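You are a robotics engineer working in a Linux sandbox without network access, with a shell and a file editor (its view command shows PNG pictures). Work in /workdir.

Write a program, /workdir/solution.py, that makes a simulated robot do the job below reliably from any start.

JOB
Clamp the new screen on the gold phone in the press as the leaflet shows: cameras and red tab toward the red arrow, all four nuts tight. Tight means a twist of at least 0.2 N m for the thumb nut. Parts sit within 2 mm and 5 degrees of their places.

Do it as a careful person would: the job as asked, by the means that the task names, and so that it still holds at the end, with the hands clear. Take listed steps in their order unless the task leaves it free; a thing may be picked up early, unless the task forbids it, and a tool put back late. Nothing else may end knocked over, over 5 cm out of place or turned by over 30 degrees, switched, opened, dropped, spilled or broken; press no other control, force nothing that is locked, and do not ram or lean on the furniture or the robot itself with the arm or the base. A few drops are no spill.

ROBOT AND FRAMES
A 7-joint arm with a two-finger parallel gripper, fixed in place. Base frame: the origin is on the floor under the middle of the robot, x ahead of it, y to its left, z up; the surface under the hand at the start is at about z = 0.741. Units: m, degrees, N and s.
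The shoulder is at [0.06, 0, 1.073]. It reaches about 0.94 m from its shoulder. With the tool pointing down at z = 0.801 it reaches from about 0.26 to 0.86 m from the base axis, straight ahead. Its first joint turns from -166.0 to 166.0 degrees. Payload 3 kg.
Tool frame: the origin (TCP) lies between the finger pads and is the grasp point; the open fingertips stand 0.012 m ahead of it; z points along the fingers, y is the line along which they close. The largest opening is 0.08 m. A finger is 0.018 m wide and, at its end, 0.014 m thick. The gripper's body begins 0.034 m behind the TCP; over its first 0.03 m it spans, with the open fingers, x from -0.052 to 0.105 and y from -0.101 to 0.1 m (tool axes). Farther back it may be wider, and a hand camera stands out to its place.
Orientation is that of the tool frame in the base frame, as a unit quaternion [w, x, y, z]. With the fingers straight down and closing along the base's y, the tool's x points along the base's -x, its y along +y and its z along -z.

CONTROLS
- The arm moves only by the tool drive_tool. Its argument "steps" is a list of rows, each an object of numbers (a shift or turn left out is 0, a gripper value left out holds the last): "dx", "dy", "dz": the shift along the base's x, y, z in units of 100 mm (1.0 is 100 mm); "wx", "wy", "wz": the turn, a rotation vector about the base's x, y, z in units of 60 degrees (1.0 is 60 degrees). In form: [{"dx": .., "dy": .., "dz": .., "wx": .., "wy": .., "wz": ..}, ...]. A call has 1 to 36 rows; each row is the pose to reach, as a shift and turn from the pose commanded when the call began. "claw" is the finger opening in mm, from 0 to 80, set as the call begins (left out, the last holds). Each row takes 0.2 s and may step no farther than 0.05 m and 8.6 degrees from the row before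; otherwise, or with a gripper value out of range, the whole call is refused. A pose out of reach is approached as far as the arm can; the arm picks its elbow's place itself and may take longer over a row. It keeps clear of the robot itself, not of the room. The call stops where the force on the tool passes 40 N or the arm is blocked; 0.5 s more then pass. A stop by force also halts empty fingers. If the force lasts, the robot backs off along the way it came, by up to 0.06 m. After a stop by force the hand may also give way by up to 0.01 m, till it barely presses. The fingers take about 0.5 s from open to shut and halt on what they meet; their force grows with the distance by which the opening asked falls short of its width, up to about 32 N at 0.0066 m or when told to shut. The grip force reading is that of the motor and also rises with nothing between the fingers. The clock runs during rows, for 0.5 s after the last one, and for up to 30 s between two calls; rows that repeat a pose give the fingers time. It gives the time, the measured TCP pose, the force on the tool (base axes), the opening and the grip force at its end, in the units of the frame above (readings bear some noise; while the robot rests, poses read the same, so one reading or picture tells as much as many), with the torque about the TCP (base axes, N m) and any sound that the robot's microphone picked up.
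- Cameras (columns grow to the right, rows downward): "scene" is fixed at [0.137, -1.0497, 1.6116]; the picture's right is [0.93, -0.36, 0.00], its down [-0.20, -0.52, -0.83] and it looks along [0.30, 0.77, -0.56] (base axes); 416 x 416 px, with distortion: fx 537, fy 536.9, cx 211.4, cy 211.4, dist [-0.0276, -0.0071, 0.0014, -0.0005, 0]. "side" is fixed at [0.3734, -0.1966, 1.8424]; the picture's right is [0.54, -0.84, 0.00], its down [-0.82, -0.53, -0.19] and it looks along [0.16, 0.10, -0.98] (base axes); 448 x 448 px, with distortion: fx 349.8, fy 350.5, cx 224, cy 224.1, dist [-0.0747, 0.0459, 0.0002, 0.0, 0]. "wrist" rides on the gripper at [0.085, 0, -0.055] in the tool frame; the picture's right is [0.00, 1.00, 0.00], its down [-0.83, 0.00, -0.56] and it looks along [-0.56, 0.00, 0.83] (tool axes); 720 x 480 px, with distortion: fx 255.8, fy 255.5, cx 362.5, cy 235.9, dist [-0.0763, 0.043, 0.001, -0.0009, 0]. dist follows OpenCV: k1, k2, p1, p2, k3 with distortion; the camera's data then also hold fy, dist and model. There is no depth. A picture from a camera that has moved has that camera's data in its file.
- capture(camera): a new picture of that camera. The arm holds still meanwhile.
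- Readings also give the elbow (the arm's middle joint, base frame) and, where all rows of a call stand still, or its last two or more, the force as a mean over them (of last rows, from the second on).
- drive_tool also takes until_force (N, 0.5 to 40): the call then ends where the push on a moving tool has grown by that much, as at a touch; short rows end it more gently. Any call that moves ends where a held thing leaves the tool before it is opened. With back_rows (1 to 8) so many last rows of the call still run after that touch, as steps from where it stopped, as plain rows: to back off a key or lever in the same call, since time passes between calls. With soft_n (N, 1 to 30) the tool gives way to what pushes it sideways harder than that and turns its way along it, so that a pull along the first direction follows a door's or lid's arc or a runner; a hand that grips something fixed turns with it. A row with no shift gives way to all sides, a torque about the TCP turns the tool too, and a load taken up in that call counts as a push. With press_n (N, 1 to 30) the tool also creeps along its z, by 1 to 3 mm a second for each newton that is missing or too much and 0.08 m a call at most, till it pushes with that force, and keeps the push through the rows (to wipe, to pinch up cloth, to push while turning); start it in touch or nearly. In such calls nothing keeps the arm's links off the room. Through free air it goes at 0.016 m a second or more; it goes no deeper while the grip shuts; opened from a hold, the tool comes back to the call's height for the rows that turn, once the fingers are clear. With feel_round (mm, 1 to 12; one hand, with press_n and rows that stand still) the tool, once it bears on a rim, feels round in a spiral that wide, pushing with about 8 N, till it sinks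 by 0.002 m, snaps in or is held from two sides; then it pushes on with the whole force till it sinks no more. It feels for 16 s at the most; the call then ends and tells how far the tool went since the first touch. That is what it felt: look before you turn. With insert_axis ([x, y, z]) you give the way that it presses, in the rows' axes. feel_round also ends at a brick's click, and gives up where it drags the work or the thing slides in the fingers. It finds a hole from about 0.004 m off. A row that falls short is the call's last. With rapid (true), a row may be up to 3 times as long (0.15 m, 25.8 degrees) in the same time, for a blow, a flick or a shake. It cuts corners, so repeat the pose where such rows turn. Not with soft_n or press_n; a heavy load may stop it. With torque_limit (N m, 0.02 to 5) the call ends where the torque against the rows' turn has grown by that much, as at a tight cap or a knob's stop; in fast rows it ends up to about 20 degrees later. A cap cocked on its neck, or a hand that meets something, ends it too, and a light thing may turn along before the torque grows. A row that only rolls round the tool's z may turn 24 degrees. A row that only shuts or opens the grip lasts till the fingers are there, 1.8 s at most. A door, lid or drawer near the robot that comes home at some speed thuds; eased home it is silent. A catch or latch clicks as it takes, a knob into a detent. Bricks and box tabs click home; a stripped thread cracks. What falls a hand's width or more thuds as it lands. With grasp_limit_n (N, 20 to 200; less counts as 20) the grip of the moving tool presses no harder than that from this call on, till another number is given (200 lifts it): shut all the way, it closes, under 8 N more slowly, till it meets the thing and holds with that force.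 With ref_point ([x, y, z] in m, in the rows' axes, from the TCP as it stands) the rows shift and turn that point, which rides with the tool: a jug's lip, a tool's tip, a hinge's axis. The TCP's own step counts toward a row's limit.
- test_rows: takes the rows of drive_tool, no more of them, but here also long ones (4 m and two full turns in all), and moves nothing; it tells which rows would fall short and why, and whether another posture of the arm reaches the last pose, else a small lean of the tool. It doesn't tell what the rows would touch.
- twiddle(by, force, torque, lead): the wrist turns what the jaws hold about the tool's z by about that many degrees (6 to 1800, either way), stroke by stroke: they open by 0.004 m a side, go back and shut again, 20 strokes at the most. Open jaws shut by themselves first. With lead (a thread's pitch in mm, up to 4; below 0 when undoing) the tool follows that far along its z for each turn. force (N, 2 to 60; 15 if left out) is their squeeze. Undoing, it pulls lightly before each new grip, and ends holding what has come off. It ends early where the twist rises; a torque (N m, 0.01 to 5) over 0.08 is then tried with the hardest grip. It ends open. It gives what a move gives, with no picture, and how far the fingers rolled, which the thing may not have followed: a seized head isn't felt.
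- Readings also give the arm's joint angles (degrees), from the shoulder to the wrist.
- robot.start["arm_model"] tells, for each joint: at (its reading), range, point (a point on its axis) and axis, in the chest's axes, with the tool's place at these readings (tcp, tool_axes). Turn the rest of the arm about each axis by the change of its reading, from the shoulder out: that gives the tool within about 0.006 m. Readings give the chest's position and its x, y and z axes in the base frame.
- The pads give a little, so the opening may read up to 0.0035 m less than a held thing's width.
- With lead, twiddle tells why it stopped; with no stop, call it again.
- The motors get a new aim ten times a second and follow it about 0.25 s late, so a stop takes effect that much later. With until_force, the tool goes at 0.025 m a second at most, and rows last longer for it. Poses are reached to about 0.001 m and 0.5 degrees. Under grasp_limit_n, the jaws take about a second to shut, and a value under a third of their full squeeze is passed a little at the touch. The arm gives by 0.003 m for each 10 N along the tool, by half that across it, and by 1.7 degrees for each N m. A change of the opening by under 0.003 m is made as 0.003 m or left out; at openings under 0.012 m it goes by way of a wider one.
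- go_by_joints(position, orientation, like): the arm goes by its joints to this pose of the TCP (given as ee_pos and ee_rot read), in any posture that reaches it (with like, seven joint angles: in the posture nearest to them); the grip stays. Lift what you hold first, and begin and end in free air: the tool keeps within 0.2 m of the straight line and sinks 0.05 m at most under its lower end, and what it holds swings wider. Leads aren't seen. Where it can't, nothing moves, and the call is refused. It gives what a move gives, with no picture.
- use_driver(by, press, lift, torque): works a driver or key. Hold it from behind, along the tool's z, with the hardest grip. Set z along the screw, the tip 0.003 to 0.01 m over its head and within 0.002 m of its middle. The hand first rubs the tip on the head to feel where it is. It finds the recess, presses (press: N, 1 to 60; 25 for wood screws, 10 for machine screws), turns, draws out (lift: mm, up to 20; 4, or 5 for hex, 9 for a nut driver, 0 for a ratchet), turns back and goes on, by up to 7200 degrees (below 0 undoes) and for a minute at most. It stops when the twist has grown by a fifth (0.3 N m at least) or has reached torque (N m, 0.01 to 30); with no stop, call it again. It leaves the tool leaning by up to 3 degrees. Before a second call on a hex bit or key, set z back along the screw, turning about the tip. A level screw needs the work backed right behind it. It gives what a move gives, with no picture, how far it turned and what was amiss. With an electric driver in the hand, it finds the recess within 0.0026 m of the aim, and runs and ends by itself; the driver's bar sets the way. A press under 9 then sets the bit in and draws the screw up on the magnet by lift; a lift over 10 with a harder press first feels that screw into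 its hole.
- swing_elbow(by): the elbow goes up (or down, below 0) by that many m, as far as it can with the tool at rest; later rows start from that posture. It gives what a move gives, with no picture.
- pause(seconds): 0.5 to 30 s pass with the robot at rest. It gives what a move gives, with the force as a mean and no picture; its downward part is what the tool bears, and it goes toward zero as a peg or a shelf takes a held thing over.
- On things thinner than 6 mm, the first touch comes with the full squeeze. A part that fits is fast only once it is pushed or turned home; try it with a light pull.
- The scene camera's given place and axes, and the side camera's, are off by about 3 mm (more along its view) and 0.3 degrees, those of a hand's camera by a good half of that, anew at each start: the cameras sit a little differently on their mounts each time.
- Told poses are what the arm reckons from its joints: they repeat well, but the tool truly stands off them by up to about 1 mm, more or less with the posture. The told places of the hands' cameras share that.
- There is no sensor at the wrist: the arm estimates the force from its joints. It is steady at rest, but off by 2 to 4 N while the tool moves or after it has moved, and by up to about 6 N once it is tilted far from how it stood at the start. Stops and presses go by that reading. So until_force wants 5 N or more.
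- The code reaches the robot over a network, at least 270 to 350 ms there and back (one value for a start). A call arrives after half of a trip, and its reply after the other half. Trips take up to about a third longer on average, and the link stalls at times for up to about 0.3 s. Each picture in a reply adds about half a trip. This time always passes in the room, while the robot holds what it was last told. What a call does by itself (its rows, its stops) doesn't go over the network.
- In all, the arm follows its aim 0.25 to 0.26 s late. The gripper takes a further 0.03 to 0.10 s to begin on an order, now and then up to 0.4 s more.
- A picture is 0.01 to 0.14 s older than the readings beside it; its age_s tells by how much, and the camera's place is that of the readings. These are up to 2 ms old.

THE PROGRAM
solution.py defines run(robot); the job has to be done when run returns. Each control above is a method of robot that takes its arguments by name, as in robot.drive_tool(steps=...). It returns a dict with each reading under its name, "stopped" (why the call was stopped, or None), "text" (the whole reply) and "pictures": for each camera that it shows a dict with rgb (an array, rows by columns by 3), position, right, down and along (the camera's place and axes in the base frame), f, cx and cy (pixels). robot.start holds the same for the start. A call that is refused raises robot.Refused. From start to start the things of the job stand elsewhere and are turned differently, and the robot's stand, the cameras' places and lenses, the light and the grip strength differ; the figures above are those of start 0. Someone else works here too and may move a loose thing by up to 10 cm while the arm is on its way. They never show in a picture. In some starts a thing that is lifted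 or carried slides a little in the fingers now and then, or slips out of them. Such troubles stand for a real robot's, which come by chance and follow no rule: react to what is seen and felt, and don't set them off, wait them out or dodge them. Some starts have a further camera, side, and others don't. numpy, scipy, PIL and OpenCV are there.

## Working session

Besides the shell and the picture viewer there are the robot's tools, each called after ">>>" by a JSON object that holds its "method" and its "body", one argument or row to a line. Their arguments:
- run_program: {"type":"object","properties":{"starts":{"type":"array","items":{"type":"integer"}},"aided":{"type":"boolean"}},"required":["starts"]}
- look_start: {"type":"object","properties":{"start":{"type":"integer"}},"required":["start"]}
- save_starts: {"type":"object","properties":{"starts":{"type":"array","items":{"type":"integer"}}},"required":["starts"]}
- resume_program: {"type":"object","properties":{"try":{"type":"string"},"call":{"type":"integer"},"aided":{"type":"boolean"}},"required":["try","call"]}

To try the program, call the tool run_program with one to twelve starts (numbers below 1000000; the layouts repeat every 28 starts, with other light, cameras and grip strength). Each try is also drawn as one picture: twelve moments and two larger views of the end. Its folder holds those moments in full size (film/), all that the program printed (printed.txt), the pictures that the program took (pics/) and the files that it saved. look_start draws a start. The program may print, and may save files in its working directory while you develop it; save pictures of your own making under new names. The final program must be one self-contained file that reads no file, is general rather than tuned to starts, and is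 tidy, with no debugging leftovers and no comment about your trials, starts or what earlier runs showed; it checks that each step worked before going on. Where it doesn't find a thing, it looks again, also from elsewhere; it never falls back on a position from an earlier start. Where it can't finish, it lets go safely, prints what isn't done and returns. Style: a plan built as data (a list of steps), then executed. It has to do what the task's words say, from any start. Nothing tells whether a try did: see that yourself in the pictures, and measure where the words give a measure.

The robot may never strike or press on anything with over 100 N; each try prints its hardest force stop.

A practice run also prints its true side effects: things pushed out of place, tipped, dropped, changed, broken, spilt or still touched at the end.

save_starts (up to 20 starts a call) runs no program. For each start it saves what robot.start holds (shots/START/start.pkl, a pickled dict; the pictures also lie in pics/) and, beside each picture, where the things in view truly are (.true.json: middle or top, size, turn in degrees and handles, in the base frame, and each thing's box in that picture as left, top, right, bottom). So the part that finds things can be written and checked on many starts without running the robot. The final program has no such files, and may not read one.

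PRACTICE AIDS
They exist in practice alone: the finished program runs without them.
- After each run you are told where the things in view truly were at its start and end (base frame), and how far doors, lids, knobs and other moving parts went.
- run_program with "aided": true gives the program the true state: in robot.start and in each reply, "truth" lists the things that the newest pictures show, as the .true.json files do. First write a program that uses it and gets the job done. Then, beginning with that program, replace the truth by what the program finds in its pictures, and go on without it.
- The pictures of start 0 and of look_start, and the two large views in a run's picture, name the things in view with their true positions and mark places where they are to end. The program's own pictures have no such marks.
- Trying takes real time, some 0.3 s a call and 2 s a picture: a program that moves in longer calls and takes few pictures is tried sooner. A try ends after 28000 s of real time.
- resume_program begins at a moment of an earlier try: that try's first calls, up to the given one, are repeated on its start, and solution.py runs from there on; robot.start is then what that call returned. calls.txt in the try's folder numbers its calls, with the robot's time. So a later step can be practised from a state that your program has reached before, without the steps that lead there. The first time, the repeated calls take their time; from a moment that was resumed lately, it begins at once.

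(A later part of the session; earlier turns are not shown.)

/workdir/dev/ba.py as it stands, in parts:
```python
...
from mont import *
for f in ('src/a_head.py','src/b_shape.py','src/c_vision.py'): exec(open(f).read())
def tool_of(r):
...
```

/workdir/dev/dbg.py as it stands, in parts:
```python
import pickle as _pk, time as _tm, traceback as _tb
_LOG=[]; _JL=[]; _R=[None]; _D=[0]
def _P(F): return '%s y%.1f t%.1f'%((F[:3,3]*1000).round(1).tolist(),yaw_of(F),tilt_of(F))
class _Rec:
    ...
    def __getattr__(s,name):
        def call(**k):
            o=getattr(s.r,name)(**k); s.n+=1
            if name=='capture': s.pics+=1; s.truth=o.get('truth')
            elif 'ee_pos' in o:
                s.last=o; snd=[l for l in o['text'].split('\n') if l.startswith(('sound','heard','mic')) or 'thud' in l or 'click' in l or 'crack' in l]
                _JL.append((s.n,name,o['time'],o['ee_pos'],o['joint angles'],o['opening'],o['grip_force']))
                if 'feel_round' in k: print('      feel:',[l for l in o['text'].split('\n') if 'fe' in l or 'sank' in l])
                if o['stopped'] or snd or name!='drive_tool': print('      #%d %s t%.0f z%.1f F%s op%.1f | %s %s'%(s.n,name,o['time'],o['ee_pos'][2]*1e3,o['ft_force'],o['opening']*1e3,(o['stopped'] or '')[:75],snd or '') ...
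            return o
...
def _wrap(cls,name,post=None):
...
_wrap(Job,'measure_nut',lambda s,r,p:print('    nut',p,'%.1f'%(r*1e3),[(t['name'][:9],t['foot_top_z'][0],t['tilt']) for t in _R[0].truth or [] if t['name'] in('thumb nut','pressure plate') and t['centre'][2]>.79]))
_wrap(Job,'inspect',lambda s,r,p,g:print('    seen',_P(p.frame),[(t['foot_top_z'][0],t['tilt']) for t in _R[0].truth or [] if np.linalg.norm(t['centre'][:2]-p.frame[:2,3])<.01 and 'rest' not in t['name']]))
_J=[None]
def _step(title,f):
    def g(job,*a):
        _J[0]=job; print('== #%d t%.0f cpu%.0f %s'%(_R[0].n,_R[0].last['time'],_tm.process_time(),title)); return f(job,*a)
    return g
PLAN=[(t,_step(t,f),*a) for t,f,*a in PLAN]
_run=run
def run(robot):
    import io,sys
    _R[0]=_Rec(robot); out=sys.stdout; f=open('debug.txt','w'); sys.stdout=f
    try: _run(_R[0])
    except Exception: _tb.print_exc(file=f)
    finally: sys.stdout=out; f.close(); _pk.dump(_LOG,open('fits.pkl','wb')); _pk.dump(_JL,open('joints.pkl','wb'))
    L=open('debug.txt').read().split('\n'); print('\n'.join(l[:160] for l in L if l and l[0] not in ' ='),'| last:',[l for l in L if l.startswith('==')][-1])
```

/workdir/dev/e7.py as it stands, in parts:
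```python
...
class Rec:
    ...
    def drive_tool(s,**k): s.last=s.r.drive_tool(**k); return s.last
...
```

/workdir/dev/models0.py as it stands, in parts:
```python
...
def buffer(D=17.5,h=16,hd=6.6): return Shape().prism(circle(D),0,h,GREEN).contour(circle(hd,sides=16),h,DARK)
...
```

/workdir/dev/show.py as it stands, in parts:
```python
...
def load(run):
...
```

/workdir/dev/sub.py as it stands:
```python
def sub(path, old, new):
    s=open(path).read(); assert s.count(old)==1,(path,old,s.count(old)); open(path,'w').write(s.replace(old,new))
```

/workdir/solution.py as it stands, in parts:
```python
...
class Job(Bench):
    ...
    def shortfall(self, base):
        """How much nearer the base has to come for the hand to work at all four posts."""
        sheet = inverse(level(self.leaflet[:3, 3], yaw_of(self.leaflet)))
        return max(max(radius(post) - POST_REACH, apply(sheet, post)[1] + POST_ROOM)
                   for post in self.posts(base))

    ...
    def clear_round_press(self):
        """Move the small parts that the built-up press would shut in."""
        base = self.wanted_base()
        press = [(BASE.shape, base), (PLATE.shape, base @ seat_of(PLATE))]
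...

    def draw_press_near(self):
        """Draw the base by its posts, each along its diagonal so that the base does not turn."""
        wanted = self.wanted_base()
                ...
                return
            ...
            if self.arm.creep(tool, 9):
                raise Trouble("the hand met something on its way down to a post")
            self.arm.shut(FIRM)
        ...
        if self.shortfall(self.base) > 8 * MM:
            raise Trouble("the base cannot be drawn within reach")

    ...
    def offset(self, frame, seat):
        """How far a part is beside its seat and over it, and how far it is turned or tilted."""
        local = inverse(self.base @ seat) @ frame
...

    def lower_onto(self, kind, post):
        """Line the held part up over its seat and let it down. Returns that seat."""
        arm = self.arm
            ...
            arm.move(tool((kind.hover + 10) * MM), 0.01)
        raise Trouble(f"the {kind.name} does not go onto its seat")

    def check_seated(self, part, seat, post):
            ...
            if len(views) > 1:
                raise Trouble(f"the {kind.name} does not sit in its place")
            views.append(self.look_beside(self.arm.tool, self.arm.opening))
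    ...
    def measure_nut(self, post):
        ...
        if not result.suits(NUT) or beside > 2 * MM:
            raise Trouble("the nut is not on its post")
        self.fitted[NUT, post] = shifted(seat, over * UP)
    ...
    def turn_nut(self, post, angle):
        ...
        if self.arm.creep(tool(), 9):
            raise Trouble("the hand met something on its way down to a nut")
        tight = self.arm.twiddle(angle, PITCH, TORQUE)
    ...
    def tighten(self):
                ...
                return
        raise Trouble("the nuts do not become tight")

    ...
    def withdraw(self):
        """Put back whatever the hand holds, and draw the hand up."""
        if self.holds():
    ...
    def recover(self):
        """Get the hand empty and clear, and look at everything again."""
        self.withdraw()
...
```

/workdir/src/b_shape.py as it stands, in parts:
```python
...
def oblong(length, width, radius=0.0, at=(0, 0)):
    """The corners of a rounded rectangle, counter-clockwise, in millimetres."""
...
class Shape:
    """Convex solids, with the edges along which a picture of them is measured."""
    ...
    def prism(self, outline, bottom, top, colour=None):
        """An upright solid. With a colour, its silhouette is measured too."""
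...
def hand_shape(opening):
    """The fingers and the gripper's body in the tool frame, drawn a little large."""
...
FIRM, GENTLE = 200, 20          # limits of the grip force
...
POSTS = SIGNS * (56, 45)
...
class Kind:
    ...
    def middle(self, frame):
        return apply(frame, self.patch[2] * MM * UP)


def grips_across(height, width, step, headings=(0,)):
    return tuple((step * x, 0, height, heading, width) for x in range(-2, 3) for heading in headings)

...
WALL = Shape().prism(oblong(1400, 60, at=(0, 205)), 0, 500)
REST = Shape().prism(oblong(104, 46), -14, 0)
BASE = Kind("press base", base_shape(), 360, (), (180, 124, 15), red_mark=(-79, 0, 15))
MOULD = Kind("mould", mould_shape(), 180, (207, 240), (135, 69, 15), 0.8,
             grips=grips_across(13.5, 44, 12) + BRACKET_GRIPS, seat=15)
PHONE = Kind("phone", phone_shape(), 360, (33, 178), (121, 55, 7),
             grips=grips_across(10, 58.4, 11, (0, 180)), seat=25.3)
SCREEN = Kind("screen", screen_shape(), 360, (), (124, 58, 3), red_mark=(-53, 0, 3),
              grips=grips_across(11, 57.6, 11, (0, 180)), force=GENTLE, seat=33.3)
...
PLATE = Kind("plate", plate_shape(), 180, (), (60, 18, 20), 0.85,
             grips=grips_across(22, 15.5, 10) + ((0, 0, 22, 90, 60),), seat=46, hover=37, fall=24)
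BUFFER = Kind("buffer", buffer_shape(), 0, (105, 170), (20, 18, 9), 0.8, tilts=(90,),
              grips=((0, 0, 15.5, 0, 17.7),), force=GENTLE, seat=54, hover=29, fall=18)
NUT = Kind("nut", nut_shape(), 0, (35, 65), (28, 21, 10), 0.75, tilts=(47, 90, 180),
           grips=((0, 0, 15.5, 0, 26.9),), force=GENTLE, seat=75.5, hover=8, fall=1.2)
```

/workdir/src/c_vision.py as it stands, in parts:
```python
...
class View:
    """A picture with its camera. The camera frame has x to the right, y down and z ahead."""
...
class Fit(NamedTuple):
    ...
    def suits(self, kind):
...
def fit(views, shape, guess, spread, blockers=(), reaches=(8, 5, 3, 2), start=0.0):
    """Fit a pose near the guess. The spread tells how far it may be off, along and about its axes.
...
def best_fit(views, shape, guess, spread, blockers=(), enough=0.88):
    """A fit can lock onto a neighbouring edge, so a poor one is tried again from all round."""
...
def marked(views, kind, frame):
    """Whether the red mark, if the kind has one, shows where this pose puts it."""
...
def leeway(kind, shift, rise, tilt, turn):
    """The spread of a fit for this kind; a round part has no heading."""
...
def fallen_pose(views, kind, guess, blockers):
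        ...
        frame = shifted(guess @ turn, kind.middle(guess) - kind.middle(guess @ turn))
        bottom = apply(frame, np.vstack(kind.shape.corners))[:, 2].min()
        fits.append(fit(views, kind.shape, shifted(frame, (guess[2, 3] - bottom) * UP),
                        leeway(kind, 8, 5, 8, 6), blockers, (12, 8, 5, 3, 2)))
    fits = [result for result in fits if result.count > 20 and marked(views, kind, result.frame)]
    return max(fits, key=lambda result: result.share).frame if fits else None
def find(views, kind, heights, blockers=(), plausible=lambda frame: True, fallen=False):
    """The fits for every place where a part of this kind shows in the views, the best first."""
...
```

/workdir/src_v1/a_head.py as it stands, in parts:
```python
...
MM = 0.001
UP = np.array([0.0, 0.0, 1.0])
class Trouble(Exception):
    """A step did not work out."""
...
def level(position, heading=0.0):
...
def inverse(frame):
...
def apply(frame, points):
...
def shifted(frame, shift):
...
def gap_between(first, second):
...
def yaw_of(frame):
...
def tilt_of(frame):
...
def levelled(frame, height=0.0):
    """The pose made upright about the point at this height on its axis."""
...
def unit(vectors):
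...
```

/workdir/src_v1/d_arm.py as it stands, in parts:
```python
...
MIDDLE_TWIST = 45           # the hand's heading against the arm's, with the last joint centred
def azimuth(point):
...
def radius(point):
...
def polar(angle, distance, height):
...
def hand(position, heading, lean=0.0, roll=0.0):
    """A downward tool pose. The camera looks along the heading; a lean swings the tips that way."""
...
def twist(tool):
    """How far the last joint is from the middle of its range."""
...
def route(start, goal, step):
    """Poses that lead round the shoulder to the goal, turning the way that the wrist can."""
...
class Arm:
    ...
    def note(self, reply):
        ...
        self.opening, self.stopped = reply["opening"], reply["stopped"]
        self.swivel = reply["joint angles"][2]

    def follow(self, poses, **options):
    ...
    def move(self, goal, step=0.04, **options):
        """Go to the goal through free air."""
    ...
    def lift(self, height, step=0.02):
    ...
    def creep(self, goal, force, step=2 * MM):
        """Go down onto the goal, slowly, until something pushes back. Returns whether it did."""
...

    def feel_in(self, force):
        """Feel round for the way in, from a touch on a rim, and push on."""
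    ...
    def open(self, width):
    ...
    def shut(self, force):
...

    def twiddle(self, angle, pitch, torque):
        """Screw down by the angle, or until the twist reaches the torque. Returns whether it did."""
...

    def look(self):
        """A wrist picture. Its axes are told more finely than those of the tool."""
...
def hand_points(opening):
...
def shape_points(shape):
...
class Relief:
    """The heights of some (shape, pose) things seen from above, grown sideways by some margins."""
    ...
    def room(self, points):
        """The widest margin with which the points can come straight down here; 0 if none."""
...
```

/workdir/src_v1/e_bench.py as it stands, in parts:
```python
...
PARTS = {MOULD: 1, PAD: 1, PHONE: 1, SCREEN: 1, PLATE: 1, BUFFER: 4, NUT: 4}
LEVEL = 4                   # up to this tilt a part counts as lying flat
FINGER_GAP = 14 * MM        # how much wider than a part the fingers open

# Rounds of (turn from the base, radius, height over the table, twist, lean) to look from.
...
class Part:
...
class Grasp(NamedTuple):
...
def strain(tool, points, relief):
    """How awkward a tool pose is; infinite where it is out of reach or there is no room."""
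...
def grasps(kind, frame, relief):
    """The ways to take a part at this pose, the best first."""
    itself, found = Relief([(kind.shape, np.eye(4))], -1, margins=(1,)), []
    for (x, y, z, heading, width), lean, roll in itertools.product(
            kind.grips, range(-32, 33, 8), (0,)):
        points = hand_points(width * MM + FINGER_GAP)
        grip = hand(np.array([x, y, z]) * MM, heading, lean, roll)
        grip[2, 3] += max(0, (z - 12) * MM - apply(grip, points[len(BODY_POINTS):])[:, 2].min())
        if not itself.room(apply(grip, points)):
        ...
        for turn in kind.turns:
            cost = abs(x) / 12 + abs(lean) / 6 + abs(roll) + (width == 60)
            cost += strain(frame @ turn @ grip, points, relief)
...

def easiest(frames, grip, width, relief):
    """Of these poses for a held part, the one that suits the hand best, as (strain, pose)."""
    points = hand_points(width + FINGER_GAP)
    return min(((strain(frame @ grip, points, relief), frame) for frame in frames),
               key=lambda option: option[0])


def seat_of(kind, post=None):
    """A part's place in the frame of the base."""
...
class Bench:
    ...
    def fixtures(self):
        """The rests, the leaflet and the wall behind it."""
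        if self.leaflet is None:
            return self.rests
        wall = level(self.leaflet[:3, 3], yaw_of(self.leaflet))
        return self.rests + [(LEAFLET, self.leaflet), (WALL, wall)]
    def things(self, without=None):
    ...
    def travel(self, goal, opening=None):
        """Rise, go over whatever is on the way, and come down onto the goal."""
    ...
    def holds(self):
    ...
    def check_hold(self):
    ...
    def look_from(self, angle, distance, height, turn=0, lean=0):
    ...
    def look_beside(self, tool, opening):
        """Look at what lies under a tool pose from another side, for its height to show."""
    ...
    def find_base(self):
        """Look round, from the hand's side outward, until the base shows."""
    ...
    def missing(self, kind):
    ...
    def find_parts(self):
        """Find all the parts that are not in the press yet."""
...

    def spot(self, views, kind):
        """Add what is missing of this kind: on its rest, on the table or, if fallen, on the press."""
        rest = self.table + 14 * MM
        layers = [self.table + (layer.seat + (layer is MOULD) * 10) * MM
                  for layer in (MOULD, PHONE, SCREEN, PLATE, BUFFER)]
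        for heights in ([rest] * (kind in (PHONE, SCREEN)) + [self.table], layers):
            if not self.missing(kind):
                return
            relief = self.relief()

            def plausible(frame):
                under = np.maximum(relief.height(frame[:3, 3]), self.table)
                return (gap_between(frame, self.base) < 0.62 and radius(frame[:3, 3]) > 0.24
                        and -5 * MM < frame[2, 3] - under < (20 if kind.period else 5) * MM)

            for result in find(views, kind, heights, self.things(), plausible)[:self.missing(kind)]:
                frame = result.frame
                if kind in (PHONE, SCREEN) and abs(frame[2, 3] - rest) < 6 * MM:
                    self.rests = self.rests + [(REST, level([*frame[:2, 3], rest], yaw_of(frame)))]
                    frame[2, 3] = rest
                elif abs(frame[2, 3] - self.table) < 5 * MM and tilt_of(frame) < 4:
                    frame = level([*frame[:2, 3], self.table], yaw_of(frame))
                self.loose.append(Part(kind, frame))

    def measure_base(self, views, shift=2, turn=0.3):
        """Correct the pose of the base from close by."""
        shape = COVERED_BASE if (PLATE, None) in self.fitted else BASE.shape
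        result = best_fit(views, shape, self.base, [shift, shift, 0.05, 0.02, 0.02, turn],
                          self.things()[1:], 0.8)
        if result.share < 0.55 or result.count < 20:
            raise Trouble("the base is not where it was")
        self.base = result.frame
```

```bash
cd /workdir && python3 - <<'E'
import sys; sys.path.insert(0,'dev')
from sub import sub
d='src/d_arm.py'
s=open(d).read(); a=s.index('    def twiddle('); e=s.index('    def look(self)')
s=s[:a]+'''    def roll(self, angle, sink=0.0, **grip):
        """Turn the upright hand clockwise, once the fingers have had time for a change of grip."""
        count = int(np.ceil(abs(angle) / 20))
        rows = [{}] * 2 + [{"dz": -sink / 0.1}] if grip else []
        rows += [{"dz": -sink / 0.1, "wz": -angle / 60 * (step + 1) / count} for step in range(count)]
        self.note(self.robot.drive_tool(steps=rows, **grip))
        if self.stopped:
            raise Trouble(f"the hand was stopped ({self.stopped})")

'''+s[e:]
s=s.replace('''        self.swivel = reply["joint angles"][2]
''','''        self.swivel, self.torque = reply["joint angles"][2], reply["moment"][2]
''')
s=s.replace('''    def feel_in(self''','''    def drag(self, shift, force):
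        self.follow(route(self.tool, shifted(self.tool, shift), 5 * MM), press_n=force)

    def feel_in(self''')
open(d,'w').write(s)

e='src/e_bench.py'
sub(e,'''LEVEL = 4                   # up to this tilt a part counts as lying flat
''','''LEVEL = 4                   # up to this tilt a part counts as lying flat
TIPPED = 15                 # from this tilt on a round part counts as fallen over
''')
sub(e,'''    itself, found = Relief([(kind.shape, np.eye(4))], -1, margins=(1,)), []
    for (x, y, z, heading, width), lean, roll in itertools.product(
            kind.grips, range(-32, 33, 8), (0,)):
        points = hand_points(width * MM + FINGER_GAP)
        grip = hand(np.array([x, y, z]) * MM, heading, lean, roll)
''','''    if kind.tilts and tilt_of(frame) > TIPPED:
        return []
    itself, found = Relief([(kind.shape, np.eye(4))], -1, margins=(1,)), []
    for (x, y, z, heading, width), lean in itertools.product(kind.grips, range(-32, 33, 8)):
        points = hand_points(width * MM + FINGER_GAP)
        grip = hand(np.array([x, y, z]) * MM, heading, lean)
''')
sub(e,' + abs(lean) / 6 + abs(roll) + (width == 60)',' + abs(lean) / 6 + (width == 60)')
sub(e,'''def easiest(frames, grip, width, relief):
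    """Of these poses for a held part, the one that suits the hand best, as (strain, pose)."""
    points = hand_points(width + FINGER_GAP)
    return min(((strain(frame @ grip, points, relief), frame) for frame in frames),
               key=lambda option: option[0])
''','''def cheapest(options):
    """Of (cost, ...) options, the one with the least cost."""
    return min(options, key=lambda option: option[0])


def easiest(frames, grips, width, relief):
    """Of these poses for a part, the one that suits the grips best, as (strain, pose)."""
    points = hand_points(width + FINGER_GAP)
    return cheapest((sum(strain(frame @ grip, points, relief) for grip in grips), frame)
                    for frame in frames)
''')
s=open(e).read(); a=s.index('    def spot('); z=s.index('    def measure_base')
s=s[:a]+'''    def spot(self, views, kind):
        """Add what is missing of this kind: lying flat, in the press or, later on, fallen."""
        rest, seat = self.table + REST_HEIGHT, self.table + kind.seat * MM
        searches = [([rest] * (kind in (PHONE, SCREEN)) + [self.table], False)]
        if self.ground is not None:
            searches += [([seat, self.table + 15 * MM], False), ([self.table, seat], True)]
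        for heights, fallen in searches:
            if not self.missing(kind):
                return
            relief = self.relief()

            def plausible(frame):
                under = self.table if fallen else max(relief.height(frame[:3, 3]), self.table)
                clearance = kind.bottom(frame) - under
                return (gap_between(frame, self.base) < 0.62 and radius(frame[:3, 3]) > 0.24
                        and -9 * MM < clearance < (90 if fallen else 20 if kind.period else 6) * MM)

            found = find(views, kind, heights, self.things(), plausible, fallen)
            for result in found[:self.missing(kind)]:
                self.loose.append(Part(kind, self.settle(kind, result.frame)))

    def settle(self, kind, frame):
        """The pose of a part that was seen from afar, set flat on the table or on its rest."""
        place, rest = frame[:2, 3], self.table + REST_HEIGHT
        if tilt_of(frame) > LEVEL:
            return frame
        if abs(frame[2, 3] - self.table) < 5 * MM:
            return level([*place, self.table], yaw_of(frame))
        if kind in (PHONE, SCREEN) and abs(frame[2, 3] - rest) < 6 * MM:
            frame = level([*place, rest], yaw_of(frame))
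            if all(gap_between(frame, other) > 0.025 for _, other in self.rests):
                self.rests.append((REST, frame))
        return frame

'''+s[z:]
s=s.replace('''        if self.leaflet is None:
            return self.rests
''','''        if self.leaflet is None:
            return list(self.rests)
''')
open(e,'w').write(s)
b='src/b_shape.py'
sub(b,'''        return apply(frame, self.patch[2] * MM * UP)
''','''        return apply(frame, self.patch[2] * MM * UP)

    def bottom(self, frame):
        return apply(frame, np.vstack(self.shape.corners))[:, 2].min()
''')
sub(b,'''REST = Shape().prism(oblong(104, 46), -14, 0)
''','''REST_HEIGHT = 14 * MM
REST = Shape().prism(oblong(104, 46), -REST_HEIGHT / MM, 0)
''')
c='src/c_vision.py'
sub(c,'''        bottom = apply(frame, np.vstack(kind.shape.corners))[:, 2].min()
        fits.append(fit(views, kind.shape, shifted(frame, (guess[2, 3] - bottom) * UP),
                        leeway(kind, 8, 5, 8, 6), blockers, (12, 8, 5, 3, 2)))
''','''        frame = shifted(frame, (guess[2, 3] - kind.bottom(frame)) * UP)
        fits.append(fit(views, kind.shape, frame, leeway(kind, 8, 5, 8, 6), blockers,
                        (12, 8, 5, 3, 2)))
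''')
E
cat > src/f_job.py <<'E'
# ---------------------------------------------------------------------------------------------
# Taking parts and laying them down
# ---------------------------------------------------------------------------------------------

LEANS = (-46, 30)           # how far the hand can lean with only its fingertips near the table


class Handler(Bench):

    def pose_over(self, part):
        """A tool pose from which to look at a part that cannot be gripped as it lies."""
        place, relief, points = part.kind.middle(part.frame), self.relief(), hand_points(0.04)
        tools = [hand(place + rise * UP, heading, lean) for rise in (0.05, 0.075, 0.1)
                 for heading in range(0, 360, 30) for lean in (0, 20)]
        cost, tool = cheapest((strain(tool, points, relief) + 60 * tool[2, 3], tool)
                              for tool in tools)
        if cost == np.inf:
            raise Trouble(f"the {part.kind.name} is out of reach")
        return tool

    def inspect(self, part):
        """Measure a part's pose from close by, and follow it up if it lies otherwise than known."""
        kind = part.kind
        for _ in range(3):
            options = grasps(kind, part.frame, self.relief(part))
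            if options:
                tool = shifted(options[0].frame @ options[0].grip, 0.045 * UP)
                opening = options[0].width + FINGER_GAP
            else:
                tool, opening = self.pose_over(part), 0.04
            views = [self.look_beside(tool, opening)]
            self.travel(tool)
            views.append(self.look())
            expected, part.frame = part.frame, self.measure(part, views)
            if np.linalg.norm(kind.middle(part.frame) - kind.middle(expected)) < 0.015:
                return
        raise Trouble(f"the {kind.name} does not stay where it is")

    def measure(self, part, views):
        """The pose of a part in close views."""
        kind, others = part.kind, self.things(part)
        fits = [best_fit(views, kind.shape, part.frame, leeway(kind, 3, 1.5, 4, 2), others,
                         kind.usual_share - 0.05)]
        if fits[0].share < 0.78 or not marked(views, kind, fits[0].frame):
            fits += find(views, kind, [kind.bottom(part.frame)], others,
                         lambda frame: gap_between(frame, part.frame) < 0.12, fallen=True)
        fits = [result for result in fits if result.suits(kind) and marked(views, kind, result.frame)]
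        if not fits:
            raise Trouble(f"the {kind.name} is not where it was")
        frame = max(fits, key=lambda result: result.share).frame
        if tilt_of(frame) > LEVEL:
            return frame
        frame = levelled(frame, kind.patch[2] * MM)
        if 0 < frame[2, 3] - self.table < 3 * MM:
            frame = fit(views, kind.shape, level([*frame[:2, 3], self.table], yaw_of(frame)),
                        leeway(kind, 2, 0.05, 0.02, 1), others, (4, 3, 2)).frame
        return frame

    def take(self, part, grasp):
        arm, kind, goal = self.arm, part.kind, grasp.frame @ grasp.grip
        self.travel(shifted(goal, 0.03 * UP), grasp.width + FINGER_GAP)
        if arm.creep(goal, 9, 3 * MM) and arm.tool[2, 3] > goal[2, 3] + 3 * MM:
            raise Trouble(f"the hand met something on its way down to the {kind.name}")
        arm.shut(kind.force)
        frame = inverse(arm.tool) @ grasp.frame
        self.loose.remove(part)
        self.held = Part(kind, shifted(frame, (0, -(frame @ grasp.grip)[1, 3], 0)))
        self.held_width, self.taken_from = grasp.width, arm.tool.copy()
        self.check_hold()
        arm.lift(0.025, 0.01)

    def measure_held(self, doubtful=False):
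        """Take a picture and correct the pose of the held part from it.

        One picture hardly tells how far off a small part is, so its height in the fingers
        stands unless the picture or a touch speaks against it.
        """
        view, kind = self.arm.look(), self.held.kind
        guess, enough = self.arm.tool @ self.held.frame, kind.usual_share - 0.05
        result = best_fit([view], kind.shape, guess, [4, 2, 3, 1, 4, 1 if kind.period else 0.01],
                          self.press(), enough)
        if not kind.period and not doubtful:
            steady = best_fit([view], kind.shape, guess, [2, 0.2, 0.1, 0.1, 1, 0.01],
                              self.press(), enough)
            result = steady if steady.share > result.share - 0.07 else result
        if not result.suits(kind):
            raise Trouble(f"the {kind.name} does not sit right in the fingers")
        self.held.frame = inverse(self.arm.tool) @ result.frame
        view.blockers.append((kind.shape, result.frame))
        return view

    def let_go(self):
        """Open the fingers and draw them up. Returns the part, which is loose again."""
        part = Part(self.held.kind, self.arm.tool @ self.held.frame)
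        self.arm.open(self.held_width + FINGER_GAP)
        self.held = None
        self.loose.append(part)
        self.arm.lift(0.05, 0.015)
        return part

    def lay_down(self, tool):
        """Lower the held part until it touches, which it should near this tool pose, and let go."""
        self.travel(shifted(tool, 0.02 * UP))
        if not self.arm.creep(shifted(tool, -0.008 * UP), 7):
            raise Trouble(f"there is nothing to bear the {self.held.kind.name}")
        self.check_hold()
        return self.let_go()

    def free_spot(self, kind, grips, width, also=()):
        """A free place in easy reach to lay a part down, with room for these grips."""
        relief = Relief(self.things() + list(also), self.table - 4 * MM)
        outline = shape_points(kind.shape)
        outline = outline[outline[:, 2] == outline[:, 2].min()] * (1, 1, 0)
        outline = np.vstack([outline, outline + 0.02 * unit(outline + 1e-9) * (1, 1, 0)])
        angle, options = azimuth(self.base[:3, 3]), []
        for turn, distance in itertools.product(range(-30, 31, 2), np.arange(0.42, 0.72, 0.015)):
            place = polar(angle + turn, distance, self.table)
            if cv2.pointPolygonTest(self.ground, tuple(place[:2] / MM), True) < -50:
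                continue
            frames = [level(place, angle + turn + heading) for heading in range(0, 360, 30)]
            frames = [frame for frame in frames if relief.room(apply(frame, outline)) == 16]
            if frames:
                cost, frame = easiest(frames, grips, width, relief)
                options.append((cost + 8 * gap_between(frame, self.base), frame))
        for cost, frame in sorted(options, key=lambda option: option[0])[:40]:
            if cost < np.inf and any(grasp.plain and grasp.cost < 3
                                     for grasp in grasps(kind, frame, relief)):
                return frame
        raise Trouble(f"there is no free place for the {kind.name}")

    def move_aside(self, part, grasp, also):
        frame = self.free_spot(part.kind, [grasp.grip], grasp.width, also)
        self.take(part, grasp)
        part = self.lay_down(frame @ inverse(self.held.frame))
        part.frame = level([*part.frame[:2, 3], self.table], yaw_of(part.frame))

    def tipping_grips(self, part):
        """The ways to take a fallen round part, as (cost, tool pose, lean to lay it down with)."""
        kind, tilt, relief = part.kind, tilt_of(part.frame), self.relief(part)
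        _, _, height, _, width = kind.grips[0]
        place = [*kind.middle(part.frame)[:2], self.table + (height - 0.5) * MM]
        toward = np.degrees(np.arctan2(part.frame[1, 2], part.frame[0, 2]))
        step = 30 if tilt > 180 - TIPPED else 180 if kind is BUFFER else 360
        points, options = hand_points(width * MM + FINGER_GAP), []
        for turn, side, first in itertools.product(range(0, 360, step), (1, -1),
                                                   np.linspace(*LEANS, 6)):
            last = np.clip(first + side * tilt, *LEANS)
            tool = hand(place, toward + turn + 90 - 90 * side, first)
            options.append((strain(tool, points, relief) - abs(last - first) / 4, tool, last))
        return [option for option in options if option[0] < np.inf]

    def tip_up(self, part, tool, lean, also):
        """Take a fallen round part with the hand leaning one way; lay it down leaning the other."""
        kind = part.kind
        _, _, height, _, width = kind.grips[0]
        place = height * MM * UP
        spot = self.free_spot(kind, [hand(place, 0, end) for end in LEANS], width * MM, also)
        self.take(part, Grasp(0, part.frame, inverse(part.frame) @ tool, width * MM, False))
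        tool = spot @ hand(place, 0, lean)
        tool = shifted(tool, max(0, self.table - kind.bottom(tool @ self.held.frame)) * UP)
        self.travel(shifted(tool, 0.02 * UP))
        self.arm.creep(tool, 7)
        self.let_go()

    def drag_free(self, part):
        """Press the shut fingers on a part that leans or is shut in, and slide it into the open."""
        kind, relief, points = part.kind, self.relief(part), hand_points(0)
        flat = level([*part.frame[:2, 3], self.table], yaw_of(part.frame))
        outline, top = apply(flat, shape_points(kind.shape)), Relief([(kind.shape, part.frame)], 0)
        options = []
        for heading in range(0, 360, 20):
            way, covered = level((0, 0, 0), heading)[:3, 0], 1.0
            for length in np.arange(0, 0.101, 0.005):
                now = np.mean(relief.height(outline + length * way) > self.table)
                if now > covered:
                    break
                covered = now
                if length > 0.02 and not covered:
                    options.append((length - 0.1 * way @ part.frame[:3, 2], length * way))
        for _, shift in sorted(options, key=lambda option: option[0])[::2]:
            place = kind.middle(part.frame) + (0.012 if kind.period else 0) * unit(shift)
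            place[2] = top.height(place, 6) + 12 * MM
            cost, tool = easiest([hand(place, heading) for heading in range(0, 360, 30)],
                                 [np.eye(4)], 0, relief)
            if (cost + strain(shifted(tool, shift), points, relief) < np.inf and any(
                    grasp.cost < 4 for grasp in grasps(kind, shifted(flat, shift), relief))):
                self.travel(shifted(tool, 0.02 * UP), 0)
                if not self.arm.creep(shifted(tool, -0.01 * UP), 6):
                    raise Trouble(f"the fingers do not find the {kind.name}")
                self.arm.drag(shift, 8)
                self.arm.lift(0.05, 0.015)
                part.frame = shifted(flat, shift)
                return
        raise Trouble(f"the hand cannot get at the {kind.name}")

    def rearrange(self, part, also=()):
        """Bring a part nearer to lying flat in the open, clear of the things given."""
        options = grasps(part.kind, part.frame, self.relief(part))
        tipping = self.tipping_grips(part) if part.kind.tilts and not options else []
        if options:
            self.move_aside(part, options[0], also)
        elif tipping and tilt_of(part.frame) > TIPPED:
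            self.tip_up(part, *cheapest(tipping)[1:], also)
        else:
            self.drag_free(part)

    def best_grasp(self, part, seats):
        """The best grasp that takes the part straight to one of the seats, as (cost, grasp)."""
        relief = self.relief(part)
        found = grasps(part.kind, part.frame, relief)
        options = [(grasp.cost + easiest(seats, [grasp.grip], grasp.width, relief)[0], grasp)
                   for grasp in found[:40] if grasp.plain]
        return cheapest(options + [(100 if found else 200, None)])

    def fetch(self, kind, post):
        """Take a part of this kind in a grip with which it can go into the press."""
        seats = [self.base @ seat_of(kind, post) @ turn for turn in kind.turns]
        for _ in range(6):
            parts = [part for part in self.loose if part.kind is kind]
            if not parts:
                raise Trouble(f"the {kind.name} is nowhere to be seen")
            part = min(parts, key=lambda part: self.best_grasp(part, seats)[0])
            self.inspect(part)
            _, grasp = self.best_grasp(part, seats)
            if grasp:
                return self.take(part, grasp)
            self.rearrange(part)
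        raise Trouble(f"the {kind.name} cannot be taken so that it goes into the press")


E
cat > src/g_job.py <<'E'
# ---------------------------------------------------------------------------------------------
# The job
# ---------------------------------------------------------------------------------------------

POST_TOP = 77 * MM
POST_REACH = 0.786          # how far from the shoulder a nut can be turned with an upright hand
POST_ROOM = 0.05            # what a post needs in front of the leaflet for the hand to swing round
SNUG = 70.4 * MM            # the height of a nut that is about to meet its buffer
PITCH = 1 * MM
STROKE = 180
TIGHT = 0.13                # what the wrist still reads, at rest, of a twist of 0.2 N m and more


class Job(Handler):

    # Making room -----------------------------------------------------------------------------

    def posts(self, base):
        return apply(base, np.c_[POSTS * MM, np.zeros(4)])

    def shortfall(self, base):
        """How much nearer the base has to come for the hand to work at all four posts."""
        sheet = inverse(level(self.leaflet[:3, 3], yaw_of(self.leaflet)))
        return max(max(radius(post) - POST_REACH, apply(sheet, post)[1] + POST_ROOM)
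                   for post in self.posts(base))

    def wanted_base(self):
        inward = -level((0, 0, 0), azimuth(self.base[:3, 3]))[:3, 0]
        shortfall = self.shortfall(self.base)
        return shifted(self.base, inward * (shortfall + 4 * MM) * (shortfall > 0))

    def clear_round_press(self):
        """Move the small parts that the built-up press would shut in."""
        base = self.wanted_base()
        press = [(BASE.shape, base), (PLATE.shape, base @ seat_of(PLATE))]
        press += [(NUT.shape, base @ seat_of(NUT, post)) for post in range(4)]
        for part in [part for part in self.loose if not part.kind.period]:
            others = [(other.kind.shape, other.frame) for other in self.loose
                      if other is not part and not other.kind.period]
            relief = Relief(press + others + self.fixtures(), self.table - 4 * MM)
            crowded = Relief(press, self.table).height(part.frame[:3, 3], 16) > self.table + MM
            if crowded or not any(grasp.cost < 5.5
                                  for grasp in grasps(part.kind, part.frame, relief)):
                if grasps(part.kind, part.frame, self.relief(part)):
                    self.inspect(part)
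                    self.rearrange(part, press)

    def draw_press_near(self):
        """Draw the base by its posts, each along its diagonal so that the base does not turn."""
        wanted = self.wanted_base()
        for _ in range(8):
            if self.shortfall(self.base) <= 0:
                return
            others = Relief(self.things()[1:], self.table - 4 * MM)
            footprint, points = shape_points(BASE.shape), hand_points(0.026)
            options = []
            for post, length in itertools.product(self.posts(self.base), range(6, 31, 3)):
                pull = unit(post - self.base[:3, 3]) * length * MM
                moved = shifted(self.base, pull)
                if others.room(apply(moved, footprint)):
                    left = max(self.shortfall(moved) + 2 * MM, 0) + 0.2 * gap_between(moved, wanted)
                    options.append((left, post, pull))
            if not options:
                break
            _, post, pull = cheapest(options)
            relief = self.relief()
            heading = np.degrees(np.arctan2(pull[1], pull[0]))
            tools = [hand(post + 0.055 * UP, heading + turn) for turn in (90, -90, 0, 180)]
            tool = min(tools, key=lambda tool: strain(tool, points, relief))
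            self.travel(shifted(tool, 0.045 * UP), 0.026)
            if self.arm.creep(tool, 9):
                raise Trouble("the hand met something on its way down to a post")
            self.arm.shut(FIRM)
            self.arm.move(shifted(self.arm.tool, pull), 0.004)
            self.arm.open(0.026)
            self.base = shifted(self.base, pull)
            self.arm.lift(0.05)
            self.remeasure_base()
        if self.shortfall(self.base) > 8 * MM:
            raise Trouble("the base cannot be drawn within reach")

    def remeasure_base(self):
        angle, distance = azimuth(self.base[:3, 3]), min(radius(self.base[:3, 3]) - 0.02, 0.72)
        self.measure_base([self.look_from(angle, distance, 0.16, turn) for turn in (0, 80)], 6, 4)

    # Building the stack ----------------------------------------------------------------------

    def offset(self, frame, seat):
        """How far a part is beside its seat and over it, and how far it is turned or tilted."""
        local = inverse(self.base @ seat) @ frame
        return np.hypot(*local[:2, 3]), local[2, 3], max(tilt_of(local), abs(yaw_of(local)))

    def lower_onto(self, kind, post):
        """Line the held part up over its seat and let it down. Returns that seat."""
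        arm = self.arm
        seats = [self.base @ seat_of(kind, post) @ turn for turn in kind.turns]
        if kind is NUT:
            seats = [seat for seat in seats if twist(seat @ inverse(self.held.frame)) > 70]
        _, seat = easiest(seats, [inverse(self.held.frame)], self.held_width, self.relief())
        seat = inverse(self.base) @ seat

        def tool(height):
            return shifted(self.base @ seat @ inverse(self.held.frame), height * UP)

        self.travel(tool(POST_TOP + 0.018 - kind.seat * MM))
        for attempt in range(3):
            self.measure_base([self.measure_held(doubtful=attempt > 0)])
            arm.move(tool((kind.hover + 6) * MM), 0.012)
            self.measure_base([self.measure_held()])
            arm.move(tool(kind.hover * MM))
            arm.creep(tool(-8 * MM), 7)
            if arm.tool[2, 3] - tool(0)[2, 3] > kind.fall * MM and kind in (MOULD, PLATE, BUFFER):
                arm.feel_in(9)
            self.check_hold()
            if kind.period:
                self.measure_held()
            beside, over, _ = self.offset(arm.tool @ self.held.frame, seat)
            if beside < 2 * MM and over < kind.fall * MM:
                return seat
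            arm.move(tool((kind.hover + 10) * MM), 0.01)
        raise Trouble(f"the {kind.name} does not go onto its seat")

    def accept(self, part, post):
        """Count a part as fitted if it sits in its place. Returns whether it does."""
        kind = part.kind
        seat = min((seat_of(kind, post) @ turn for turn in kind.turns),
                   key=lambda seat: self.offset(part.frame, seat)[2])
        beside, over, turned = self.offset(part.frame, seat)
        if kind is NUT:
            seat, over = shifted(seat, min(over, 0) * UP), max(over, 0)
        if beside > 1.7 * MM or abs(over) > 2.5 * MM or turned > (3 if kind.period else 9):
            return False
        self.loose.remove(part)
        self.fitted[kind, post] = seat
        return True

    def is_in(self, kind, post):
        """Whether a part sits in this place, after a close look at any that seems to."""
        place = self.base @ seat_of(kind, post)
        for part in [part for part in self.loose if part.kind is kind]:
            if gap_between(part.frame, place) < 8 * MM and (kind, post) not in self.fitted:
                self.inspect(part)
                self.accept(part, post)
        return (kind, post) in self.fitted

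    def put_in(self, kind, post=None):
        if self.is_in(kind, post):
            return
        self.fetch(kind, post)
        seat = self.lower_onto(kind, post)
        part, views = self.let_go(), [self.look()]
        result = best_fit(views, kind.shape, self.base @ seat, leeway(kind, 2, 2, 0.5, 1),
                          self.things(part), kind.usual_share - 0.05)
        if result.suits(kind) and marked(views, kind, result.frame):
            part.frame = result.frame
            if self.accept(part, post):
                return
        part.frame = self.base @ seat
        if not self.is_in(kind, post):
            raise Trouble(f"the {kind.name} does not sit in its place")

    # The nuts --------------------------------------------------------------------------------

    def start_nut(self, post):
        """Set a nut on its post and, without letting go, turn it until the thread has it."""
        arm = self.arm
        self.fetch(NUT, post)
        seat = self.lower_onto(NUT, post)
        axis, angle = self.base @ seat, twist(arm.tool) + 110
        turn = level(-angle / 360 * PITCH * UP, -angle)
        self.fitted[NUT, post], self.held = seat @ turn, None
        arm.move(axis @ turn @ inverse(axis) @ arm.tool)
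        arm.open(self.held_width + FINGER_GAP)
        arm.lift(0.025, 0.0125)

    def nut_grip(self, post):
        """The tool pose in which a stroke on a nut begins."""
        place = apply(self.base @ self.fitted[NUT, post], NUT.grips[0][2] * MM * UP)
        return hand(place, azimuth(place) + MIDDLE_TWIST + 85)

    def measure_nut(self, post):
        """Go over the nut on a post. Returns its height."""
        self.travel(shifted(self.nut_grip(post), 0.028 * UP), self.NUT_OPENING)
        views, seat = [self.look()], self.fitted.pop((NUT, post))
        result = best_fit(views, NUT.shape, self.base @ seat, leeway(NUT, 0.5, 2, 0.1, 0),
                          self.things(), NUT.usual_share)
        beside, over, _ = self.offset(result.frame, seat)
        if not result.suits(NUT) or beside > 2 * MM:
            raise Trouble("the nut is not on its post")
        self.fitted[NUT, post] = shifted(seat, over * UP)
        return seat[2, 3] + over

    NUT_OPENING = NUT.grips[0][4] * MM + FINGER_GAP

    def reach_nut(self, post):
        self.arm.move(shifted(self.nut_grip(post), 0.014 * UP))
        if self.arm.creep(self.nut_grip(post), 9, 3 * MM):
            raise Trouble("the hand met something on its way down to a nut")

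    def screw_on(self, post):
        """Start a nut on its post and run it down to just over its buffer."""
        arm, lead = self.arm, PITCH * STROKE / 360
        if not self.is_in(NUT, post):
            self.start_nut(post)
        for _ in range(4):
            height = min(self.measure_nut(post), NUT.seat * MM)
            if height < SNUG + PITCH:
                return
            self.reach_nut(post)
            strokes = int((height - SNUG) / lead)
            for _ in range(strokes):
                arm.roll(STROKE, lead, claw=0, grasp_limit_n=FIRM)
                arm.roll(-STROKE, claw=self.NUT_OPENING / MM)
            self.fitted[NUT, post] = shifted(self.fitted[NUT, post], -strokes * lead * UP)
            arm.lift(0.028, 0.014)
        raise Trouble("the nut does not go down its thread")

    def turn_hard(self, post):
        """Give a nut one stroke with the hardest grip. Returns the twist that the wrist felt."""
        self.measure_nut(post)
        self.reach_nut(post)
        self.arm.shut(FIRM)
        torques = []
        for _ in range(6):
            self.arm.roll(STROKE / 6)
            torques.append(self.arm.torque)
        self.arm.open(self.NUT_OPENING)
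        self.arm.lift(0.028, 0.014)
        return np.mean(torques)

    def tighten(self):
        """Go over the nuts crosswise until all four are tight, and then once more."""
        for post in range(4):
            if (NUT, post) not in self.fitted:
                self.screw_on(post)
        felt = np.zeros(4)
        for _ in range(7):
            is_last = felt.min() > TIGHT
            self.remeasure_base()
            felt = np.maximum(felt, [self.turn_hard(post) for post in range(4)])
            if is_last:
                return
        raise Trouble("the nuts do not become tight")

    # Getting clear ---------------------------------------------------------------------------

    def withdraw(self):
        """Put back whatever the hand holds, and draw the hand up."""
        if self.holds():
            self.lay_down(self.taken_from)
        self.held = None
        self.arm.open(self.arm.opening + FINGER_GAP)
        self.arm.lift(np.clip(self.table + 0.2 - self.arm.tool[2, 3], 0, 0.1))

    def recover(self):
        """Get the hand empty and clear, and look at everything again."""
        self.withdraw()
        if self.leaflet is not None:
            try:
                self.remeasure_base()
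            except Trouble:
                self.find_base()
                self.remeasure_base()
            self.find_parts()
        elif self.base is not None:
            self.find_base()


E
cat > dev/t17.py <<'E'
exec(open('dev/show.py').read().split("if __name__")[0])
run,L,P=load('015')
e=[e for e in L if e[0]=='measure_base'][-1]
corr=inverse(e[2][0][1])@e[2][0][0]
print(len(P),[ (x[0],x[1]) for x in L][-8:])
print([(t['name'],t['centre'],t['tilt'],t['yaw']) for t in e[6] if 'screen' in t['name']])
E
python3 dev/t17.py; dev/d.sh 015 "lay the screen" | head -30
```

```text
111 [('measure_held', 41), ('measure_held', 42), ('remeasure_base', 44), ('take', 57), ('remeasure_base', 59), ('take', 72), ('remeasure_base', 74), ('remeasure_base', 93)]
[('new screen', [0.65, 0.081, 0.803], 1, -90.0), ('screen rest', [0.611, 0.277, 0.749], 0, -79.0)]
== #87 t142 cpu16 lay the screen on the phone,red tab toward the arrow
#91 p29 take 0.84 n142 d[-0.5,0.2,0.1] r[0.2,-0.1,0]
took screen cost 1.2 grip [0,0,11.0] tilt 0 twist 30 r 0.618 op 57.2
#99 p30 m_held 0.89 n126 d[-0.2,-0.2,0.1] r[-0.1,0.1,0.1]
#99 p30 m_base 0.99 n102 d[0.2,0.1,0] r[0,0,0]
#101 p31 m_held 0.92 n130 d[0.1,0,0] r[0.1,0,0]
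#101 p31 m_base 1.00 n153 d[0.1,-0.4,0] r[0,0,0]
#103 dt t168 z787.5 F[-0.2,-0.2,0.4] op57.2 | touch r6
#104 dt t169 z787.8 F[0,2.7,2.0] op57.2 | touch r2
#105 p32 m_held 0.81 n107 d[1.4,0,0.3] r[0.1,0.3,0]
offset 1.3 over 3.5 turn 0.5
#107 p33 m_held 0.90 n128 d[-1.4,0,-0.3] r[0.1,-0.5,0]
#107 p33 m_base 1.00 n157 d[-0.2,0.4,0] r[0,0,0]
#109 p34 m_held 0.89 n127 d[-0.1,0,0] r[0,0,0]
#109 p34 m_base 1.00 n153 d[-0.2,-0.1,0] r[0,0,0]
#111 dt t178 z787.8 F[0.8,0.7,-0.2] op57.2 | touch r6
#112 dt t179 z787.7 F[-0.9,1.6,2.6] op57.2 | touch r2
#113 p35 m_held 0.87 n110 d[1.5,0,0.3] r[-0.2,-0.3,0.1]
offset 1.5 over 3.4 turn 0.4
#115 p36 m_held 0.92 n130 d[-1.6,0,-0.3] r[0.2,-0.5,0]
#115 p36 m_base 1.00 n157 d[0.1,0,0] r[0,0,0]
#117 p37 m_held 0.92 n130 d[-0.1,0,0] r[0.1,0,0]
#117 p37 m_base 1.00 n155 d[0.1,-0.2,0] r[0,0,0]
#119 dt t187 z787.9 F[-0.1,-0.6,4.0] op57.2 | touch r5
#120 dt t188 z787.7 F[-1.3,-0.5,1.8] op57.2 | touch r2
#121 p38 m_held 0.85 n108 d[1.7,0,0.3] r[0,0,0]
offset 1.2 over 3.4 turn 0.6
#123 p39 m_held 0.90 n127 d[-1.5,0,-0.3] r[0.1,-0.5,0]
#123 p39 m_base 1.00 n159 d[0.1,-0.2,0] r[0,0,0]
#125 p40 m_held 0.91 n129 d[0,0,0] r[0,0,0]
```

```bash
cd /workdir && python3 - <<'E'
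import sys; sys.path.insert(0,'dev')
from sub import sub
d='dev/dbg.py'
sub(d,'''            o=getattr(s.r,name)(**k); s.n+=1
''','''            if s.last['time']>_CAP: raise SystemError('time cap')
            o=getattr(s.r,name)(**k); s.n+=1
''')
sub(d,'_LOG=[];','_CAP=2600; _LOG=[];')
sub(d,"_wrap(Job,'inspect',lambda s,r,p,g:","_wrap(Job,'inspect',lambda s,r,p:")
sub(d,"_J=[None]\n",'''_J=[None]
def _th(self,r,p): print('    hard',p,'%.2f'%r,_TQ[-6:],'grip',_JL[-3][6])
_TQ=[]
_wrap(Arm,'roll',lambda s,r,*a:_TQ.append(round(s.torque,2)))
_wrap(Job,'turn_hard',_th)
_wrap(Job,'tip_up',lambda s,r,p,t,l,a:print('Tipped',p.kind.name,_P(p.frame),'last %.0f'%l))
_wrap(Job,'drag_free',lambda s,r,p:print('Dragged',p.kind.name,_P(p.frame)))
_wrap(Job,'find_parts',lambda s,r:print('    parts',[(p.kind.name,_P(p.frame)) for p in s.loose if tilt_of(p.frame)>0]))
''')
sub(d,"print('\\n'.join(l[:160] for l in L if l and l[0] not in ' ='),'| last:',[l for l in L if l.startswith('==')][-1])",
"print('\\n'.join(l[:150] for l in L if l and l[0] not in ' ='),'| last:',[l for l in L if l.startswith('==')][-1],[l.split()[2] for l in L if l.startswith('    hard')][-8:])")
E
cat > dev/off.py <<'E'
exec(open('dev/show.py').read().split("if __name__")[0])
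def picview(path,corr,mount,opening=.08):
    j=json.load(open(path[:-4]+'.json')); j['rgb']=cv2.imread(path)[:,:,::-1]; v=View(j); v.frame=v.told@corr; v.blockers=[(hand_shape(opening),v.told@inverse(mount))]; return v
def offline(run):
    run,L,P=load(run); e=L[-1]; corr=inverse(e[2][0][1])@e[2][0][0]; mount=inverse(e[2][0][2])@e[2][0][1]
    job=Job.__new__(Job); job.leaflet=None; job.loose=[]; job.rests=[]; job.fitted={}; job.held=None
    job.base=[x for x in L if 'base' in x[0] or x[0]=='calibrate'][-1][5]
    job.ground=cv2.convexHull(np.float32([[400,-350],[800,-350],[800,350],[400,350]]))
    return job,L,lambda n:picview(P[n],corr,mount)
E
cat > dev/t17.py <<'E'
exec(open('dev/off.py').read())
job,L,V=offline('015')
for e in L[-6:]: print(e[0],e[1],[(t['name'],t['centre'],t['tilt'],t['yaw']) for t in e[6] if 'screen' in t['name']])
job.fitted={(MOULD,None):seat_of(MOULD),(PHONE,None):seat_of(PHONE)}
job.rests=[(REST,level((.611,.277,job.table+.014),-79))]
for first in (60,75):
  views=[V(n) for n in range(first,first+6)]; job.loose=[]
  for k in PARTS:
    t0=time.time(); job.spot(views[::-1],k); print(k.name,job.missing(k),'%.1fs'%(time.time()-t0),[((p.frame[:3,3]*1e3).round(0).tolist(),round(yaw_of(p.frame)),round(tilt_of(p.frame))) for p in job.loose if p.kind is k])
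E
python3 dev/t17.py
```

```text
remeasure_base 44 [('new screen', [0.611, 0.278, 0.757], 0, -79.0), ('screen rest', [0.611, 0.277, 0.749], 0, -79.0)]
take 57 [('new screen', [0.611, 0.278, 0.757], 0, -79.0)]
remeasure_base 59 [('new screen', [0.575, 0.271, 0.752], 18, -79.0), ('screen rest', [0.611, 0.277, 0.749], 0, -79.0)]
take 72 [('new screen', [0.575, 0.271, 0.752], 18, -79.0), ('screen rest', [0.611, 0.277, 0.749], 0, -79.0)]
remeasure_base 74 [('new screen', [0.575, 0.271, 0.752], 18, -79.0), ('screen rest', [0.611, 0.277, 0.749], 0, -79.0)]
remeasure_base 93 [('new screen', [0.575, 0.271, 0.752], 18, -79.0), ('screen rest', [0.611, 0.277, 0.749], 0, -79.0)]
mould 0 0.0s []
pad 0 0.5s [([595.0, -287.0, 740.0], 21, 0)]
phone 0 0.0s []
screen 0 48.4s [([577.0, 271.0, 750.0], -78, 15)]
plate 0 5.2s [([700.0, -144.0, 740.0], 97, 0)]
buffer 0 1.9s [([493.0, 45.0, 740.0], 36, 0), ([382.0, -20.0, 740.0], 43, 0), ([512.0, 96.0, 740.0], 42, 0), ([421.0, 206.0, 740.0], 75, 0)]
nut 0 7.4s [([491.0, -33.0, 740.0], 74, 0), ([548.0, 167.0, 740.0], 38, 0), ([584.0, -56.0, 740.0], 76, 0), ([409.0, -163.0, 734.0], 159, 0)]
mould 0 0.0s []
pad 0 2.1s [([595.0, -286.0, 740.0], 21, 0)]
phone 0 0.0s []
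screen 0 11.4s [([581.0, 272.0, 754.0], -72, 0)]
plate 0 12.0s [([700.0, -143.0, 740.0], 97, 0)]
buffer 0 4.2s [([512.0, 96.0, 740.0], 42, 0), ([492.0, 45.0, 740.0], 36, 0), ([421.0, 206.0, 740.0], 68, 0), ([382.0, -20.0, 740.0], 74, 0)]
nut 0 12.7s [([548.0, 166.0, 740.0], 50, 0), ([584.0, -56.0, 740.0], 76, 0), ([492.0, -33.0, 740.0], 171, 0), ([409.0, -163.0, 734.0], 115, 0)]
```

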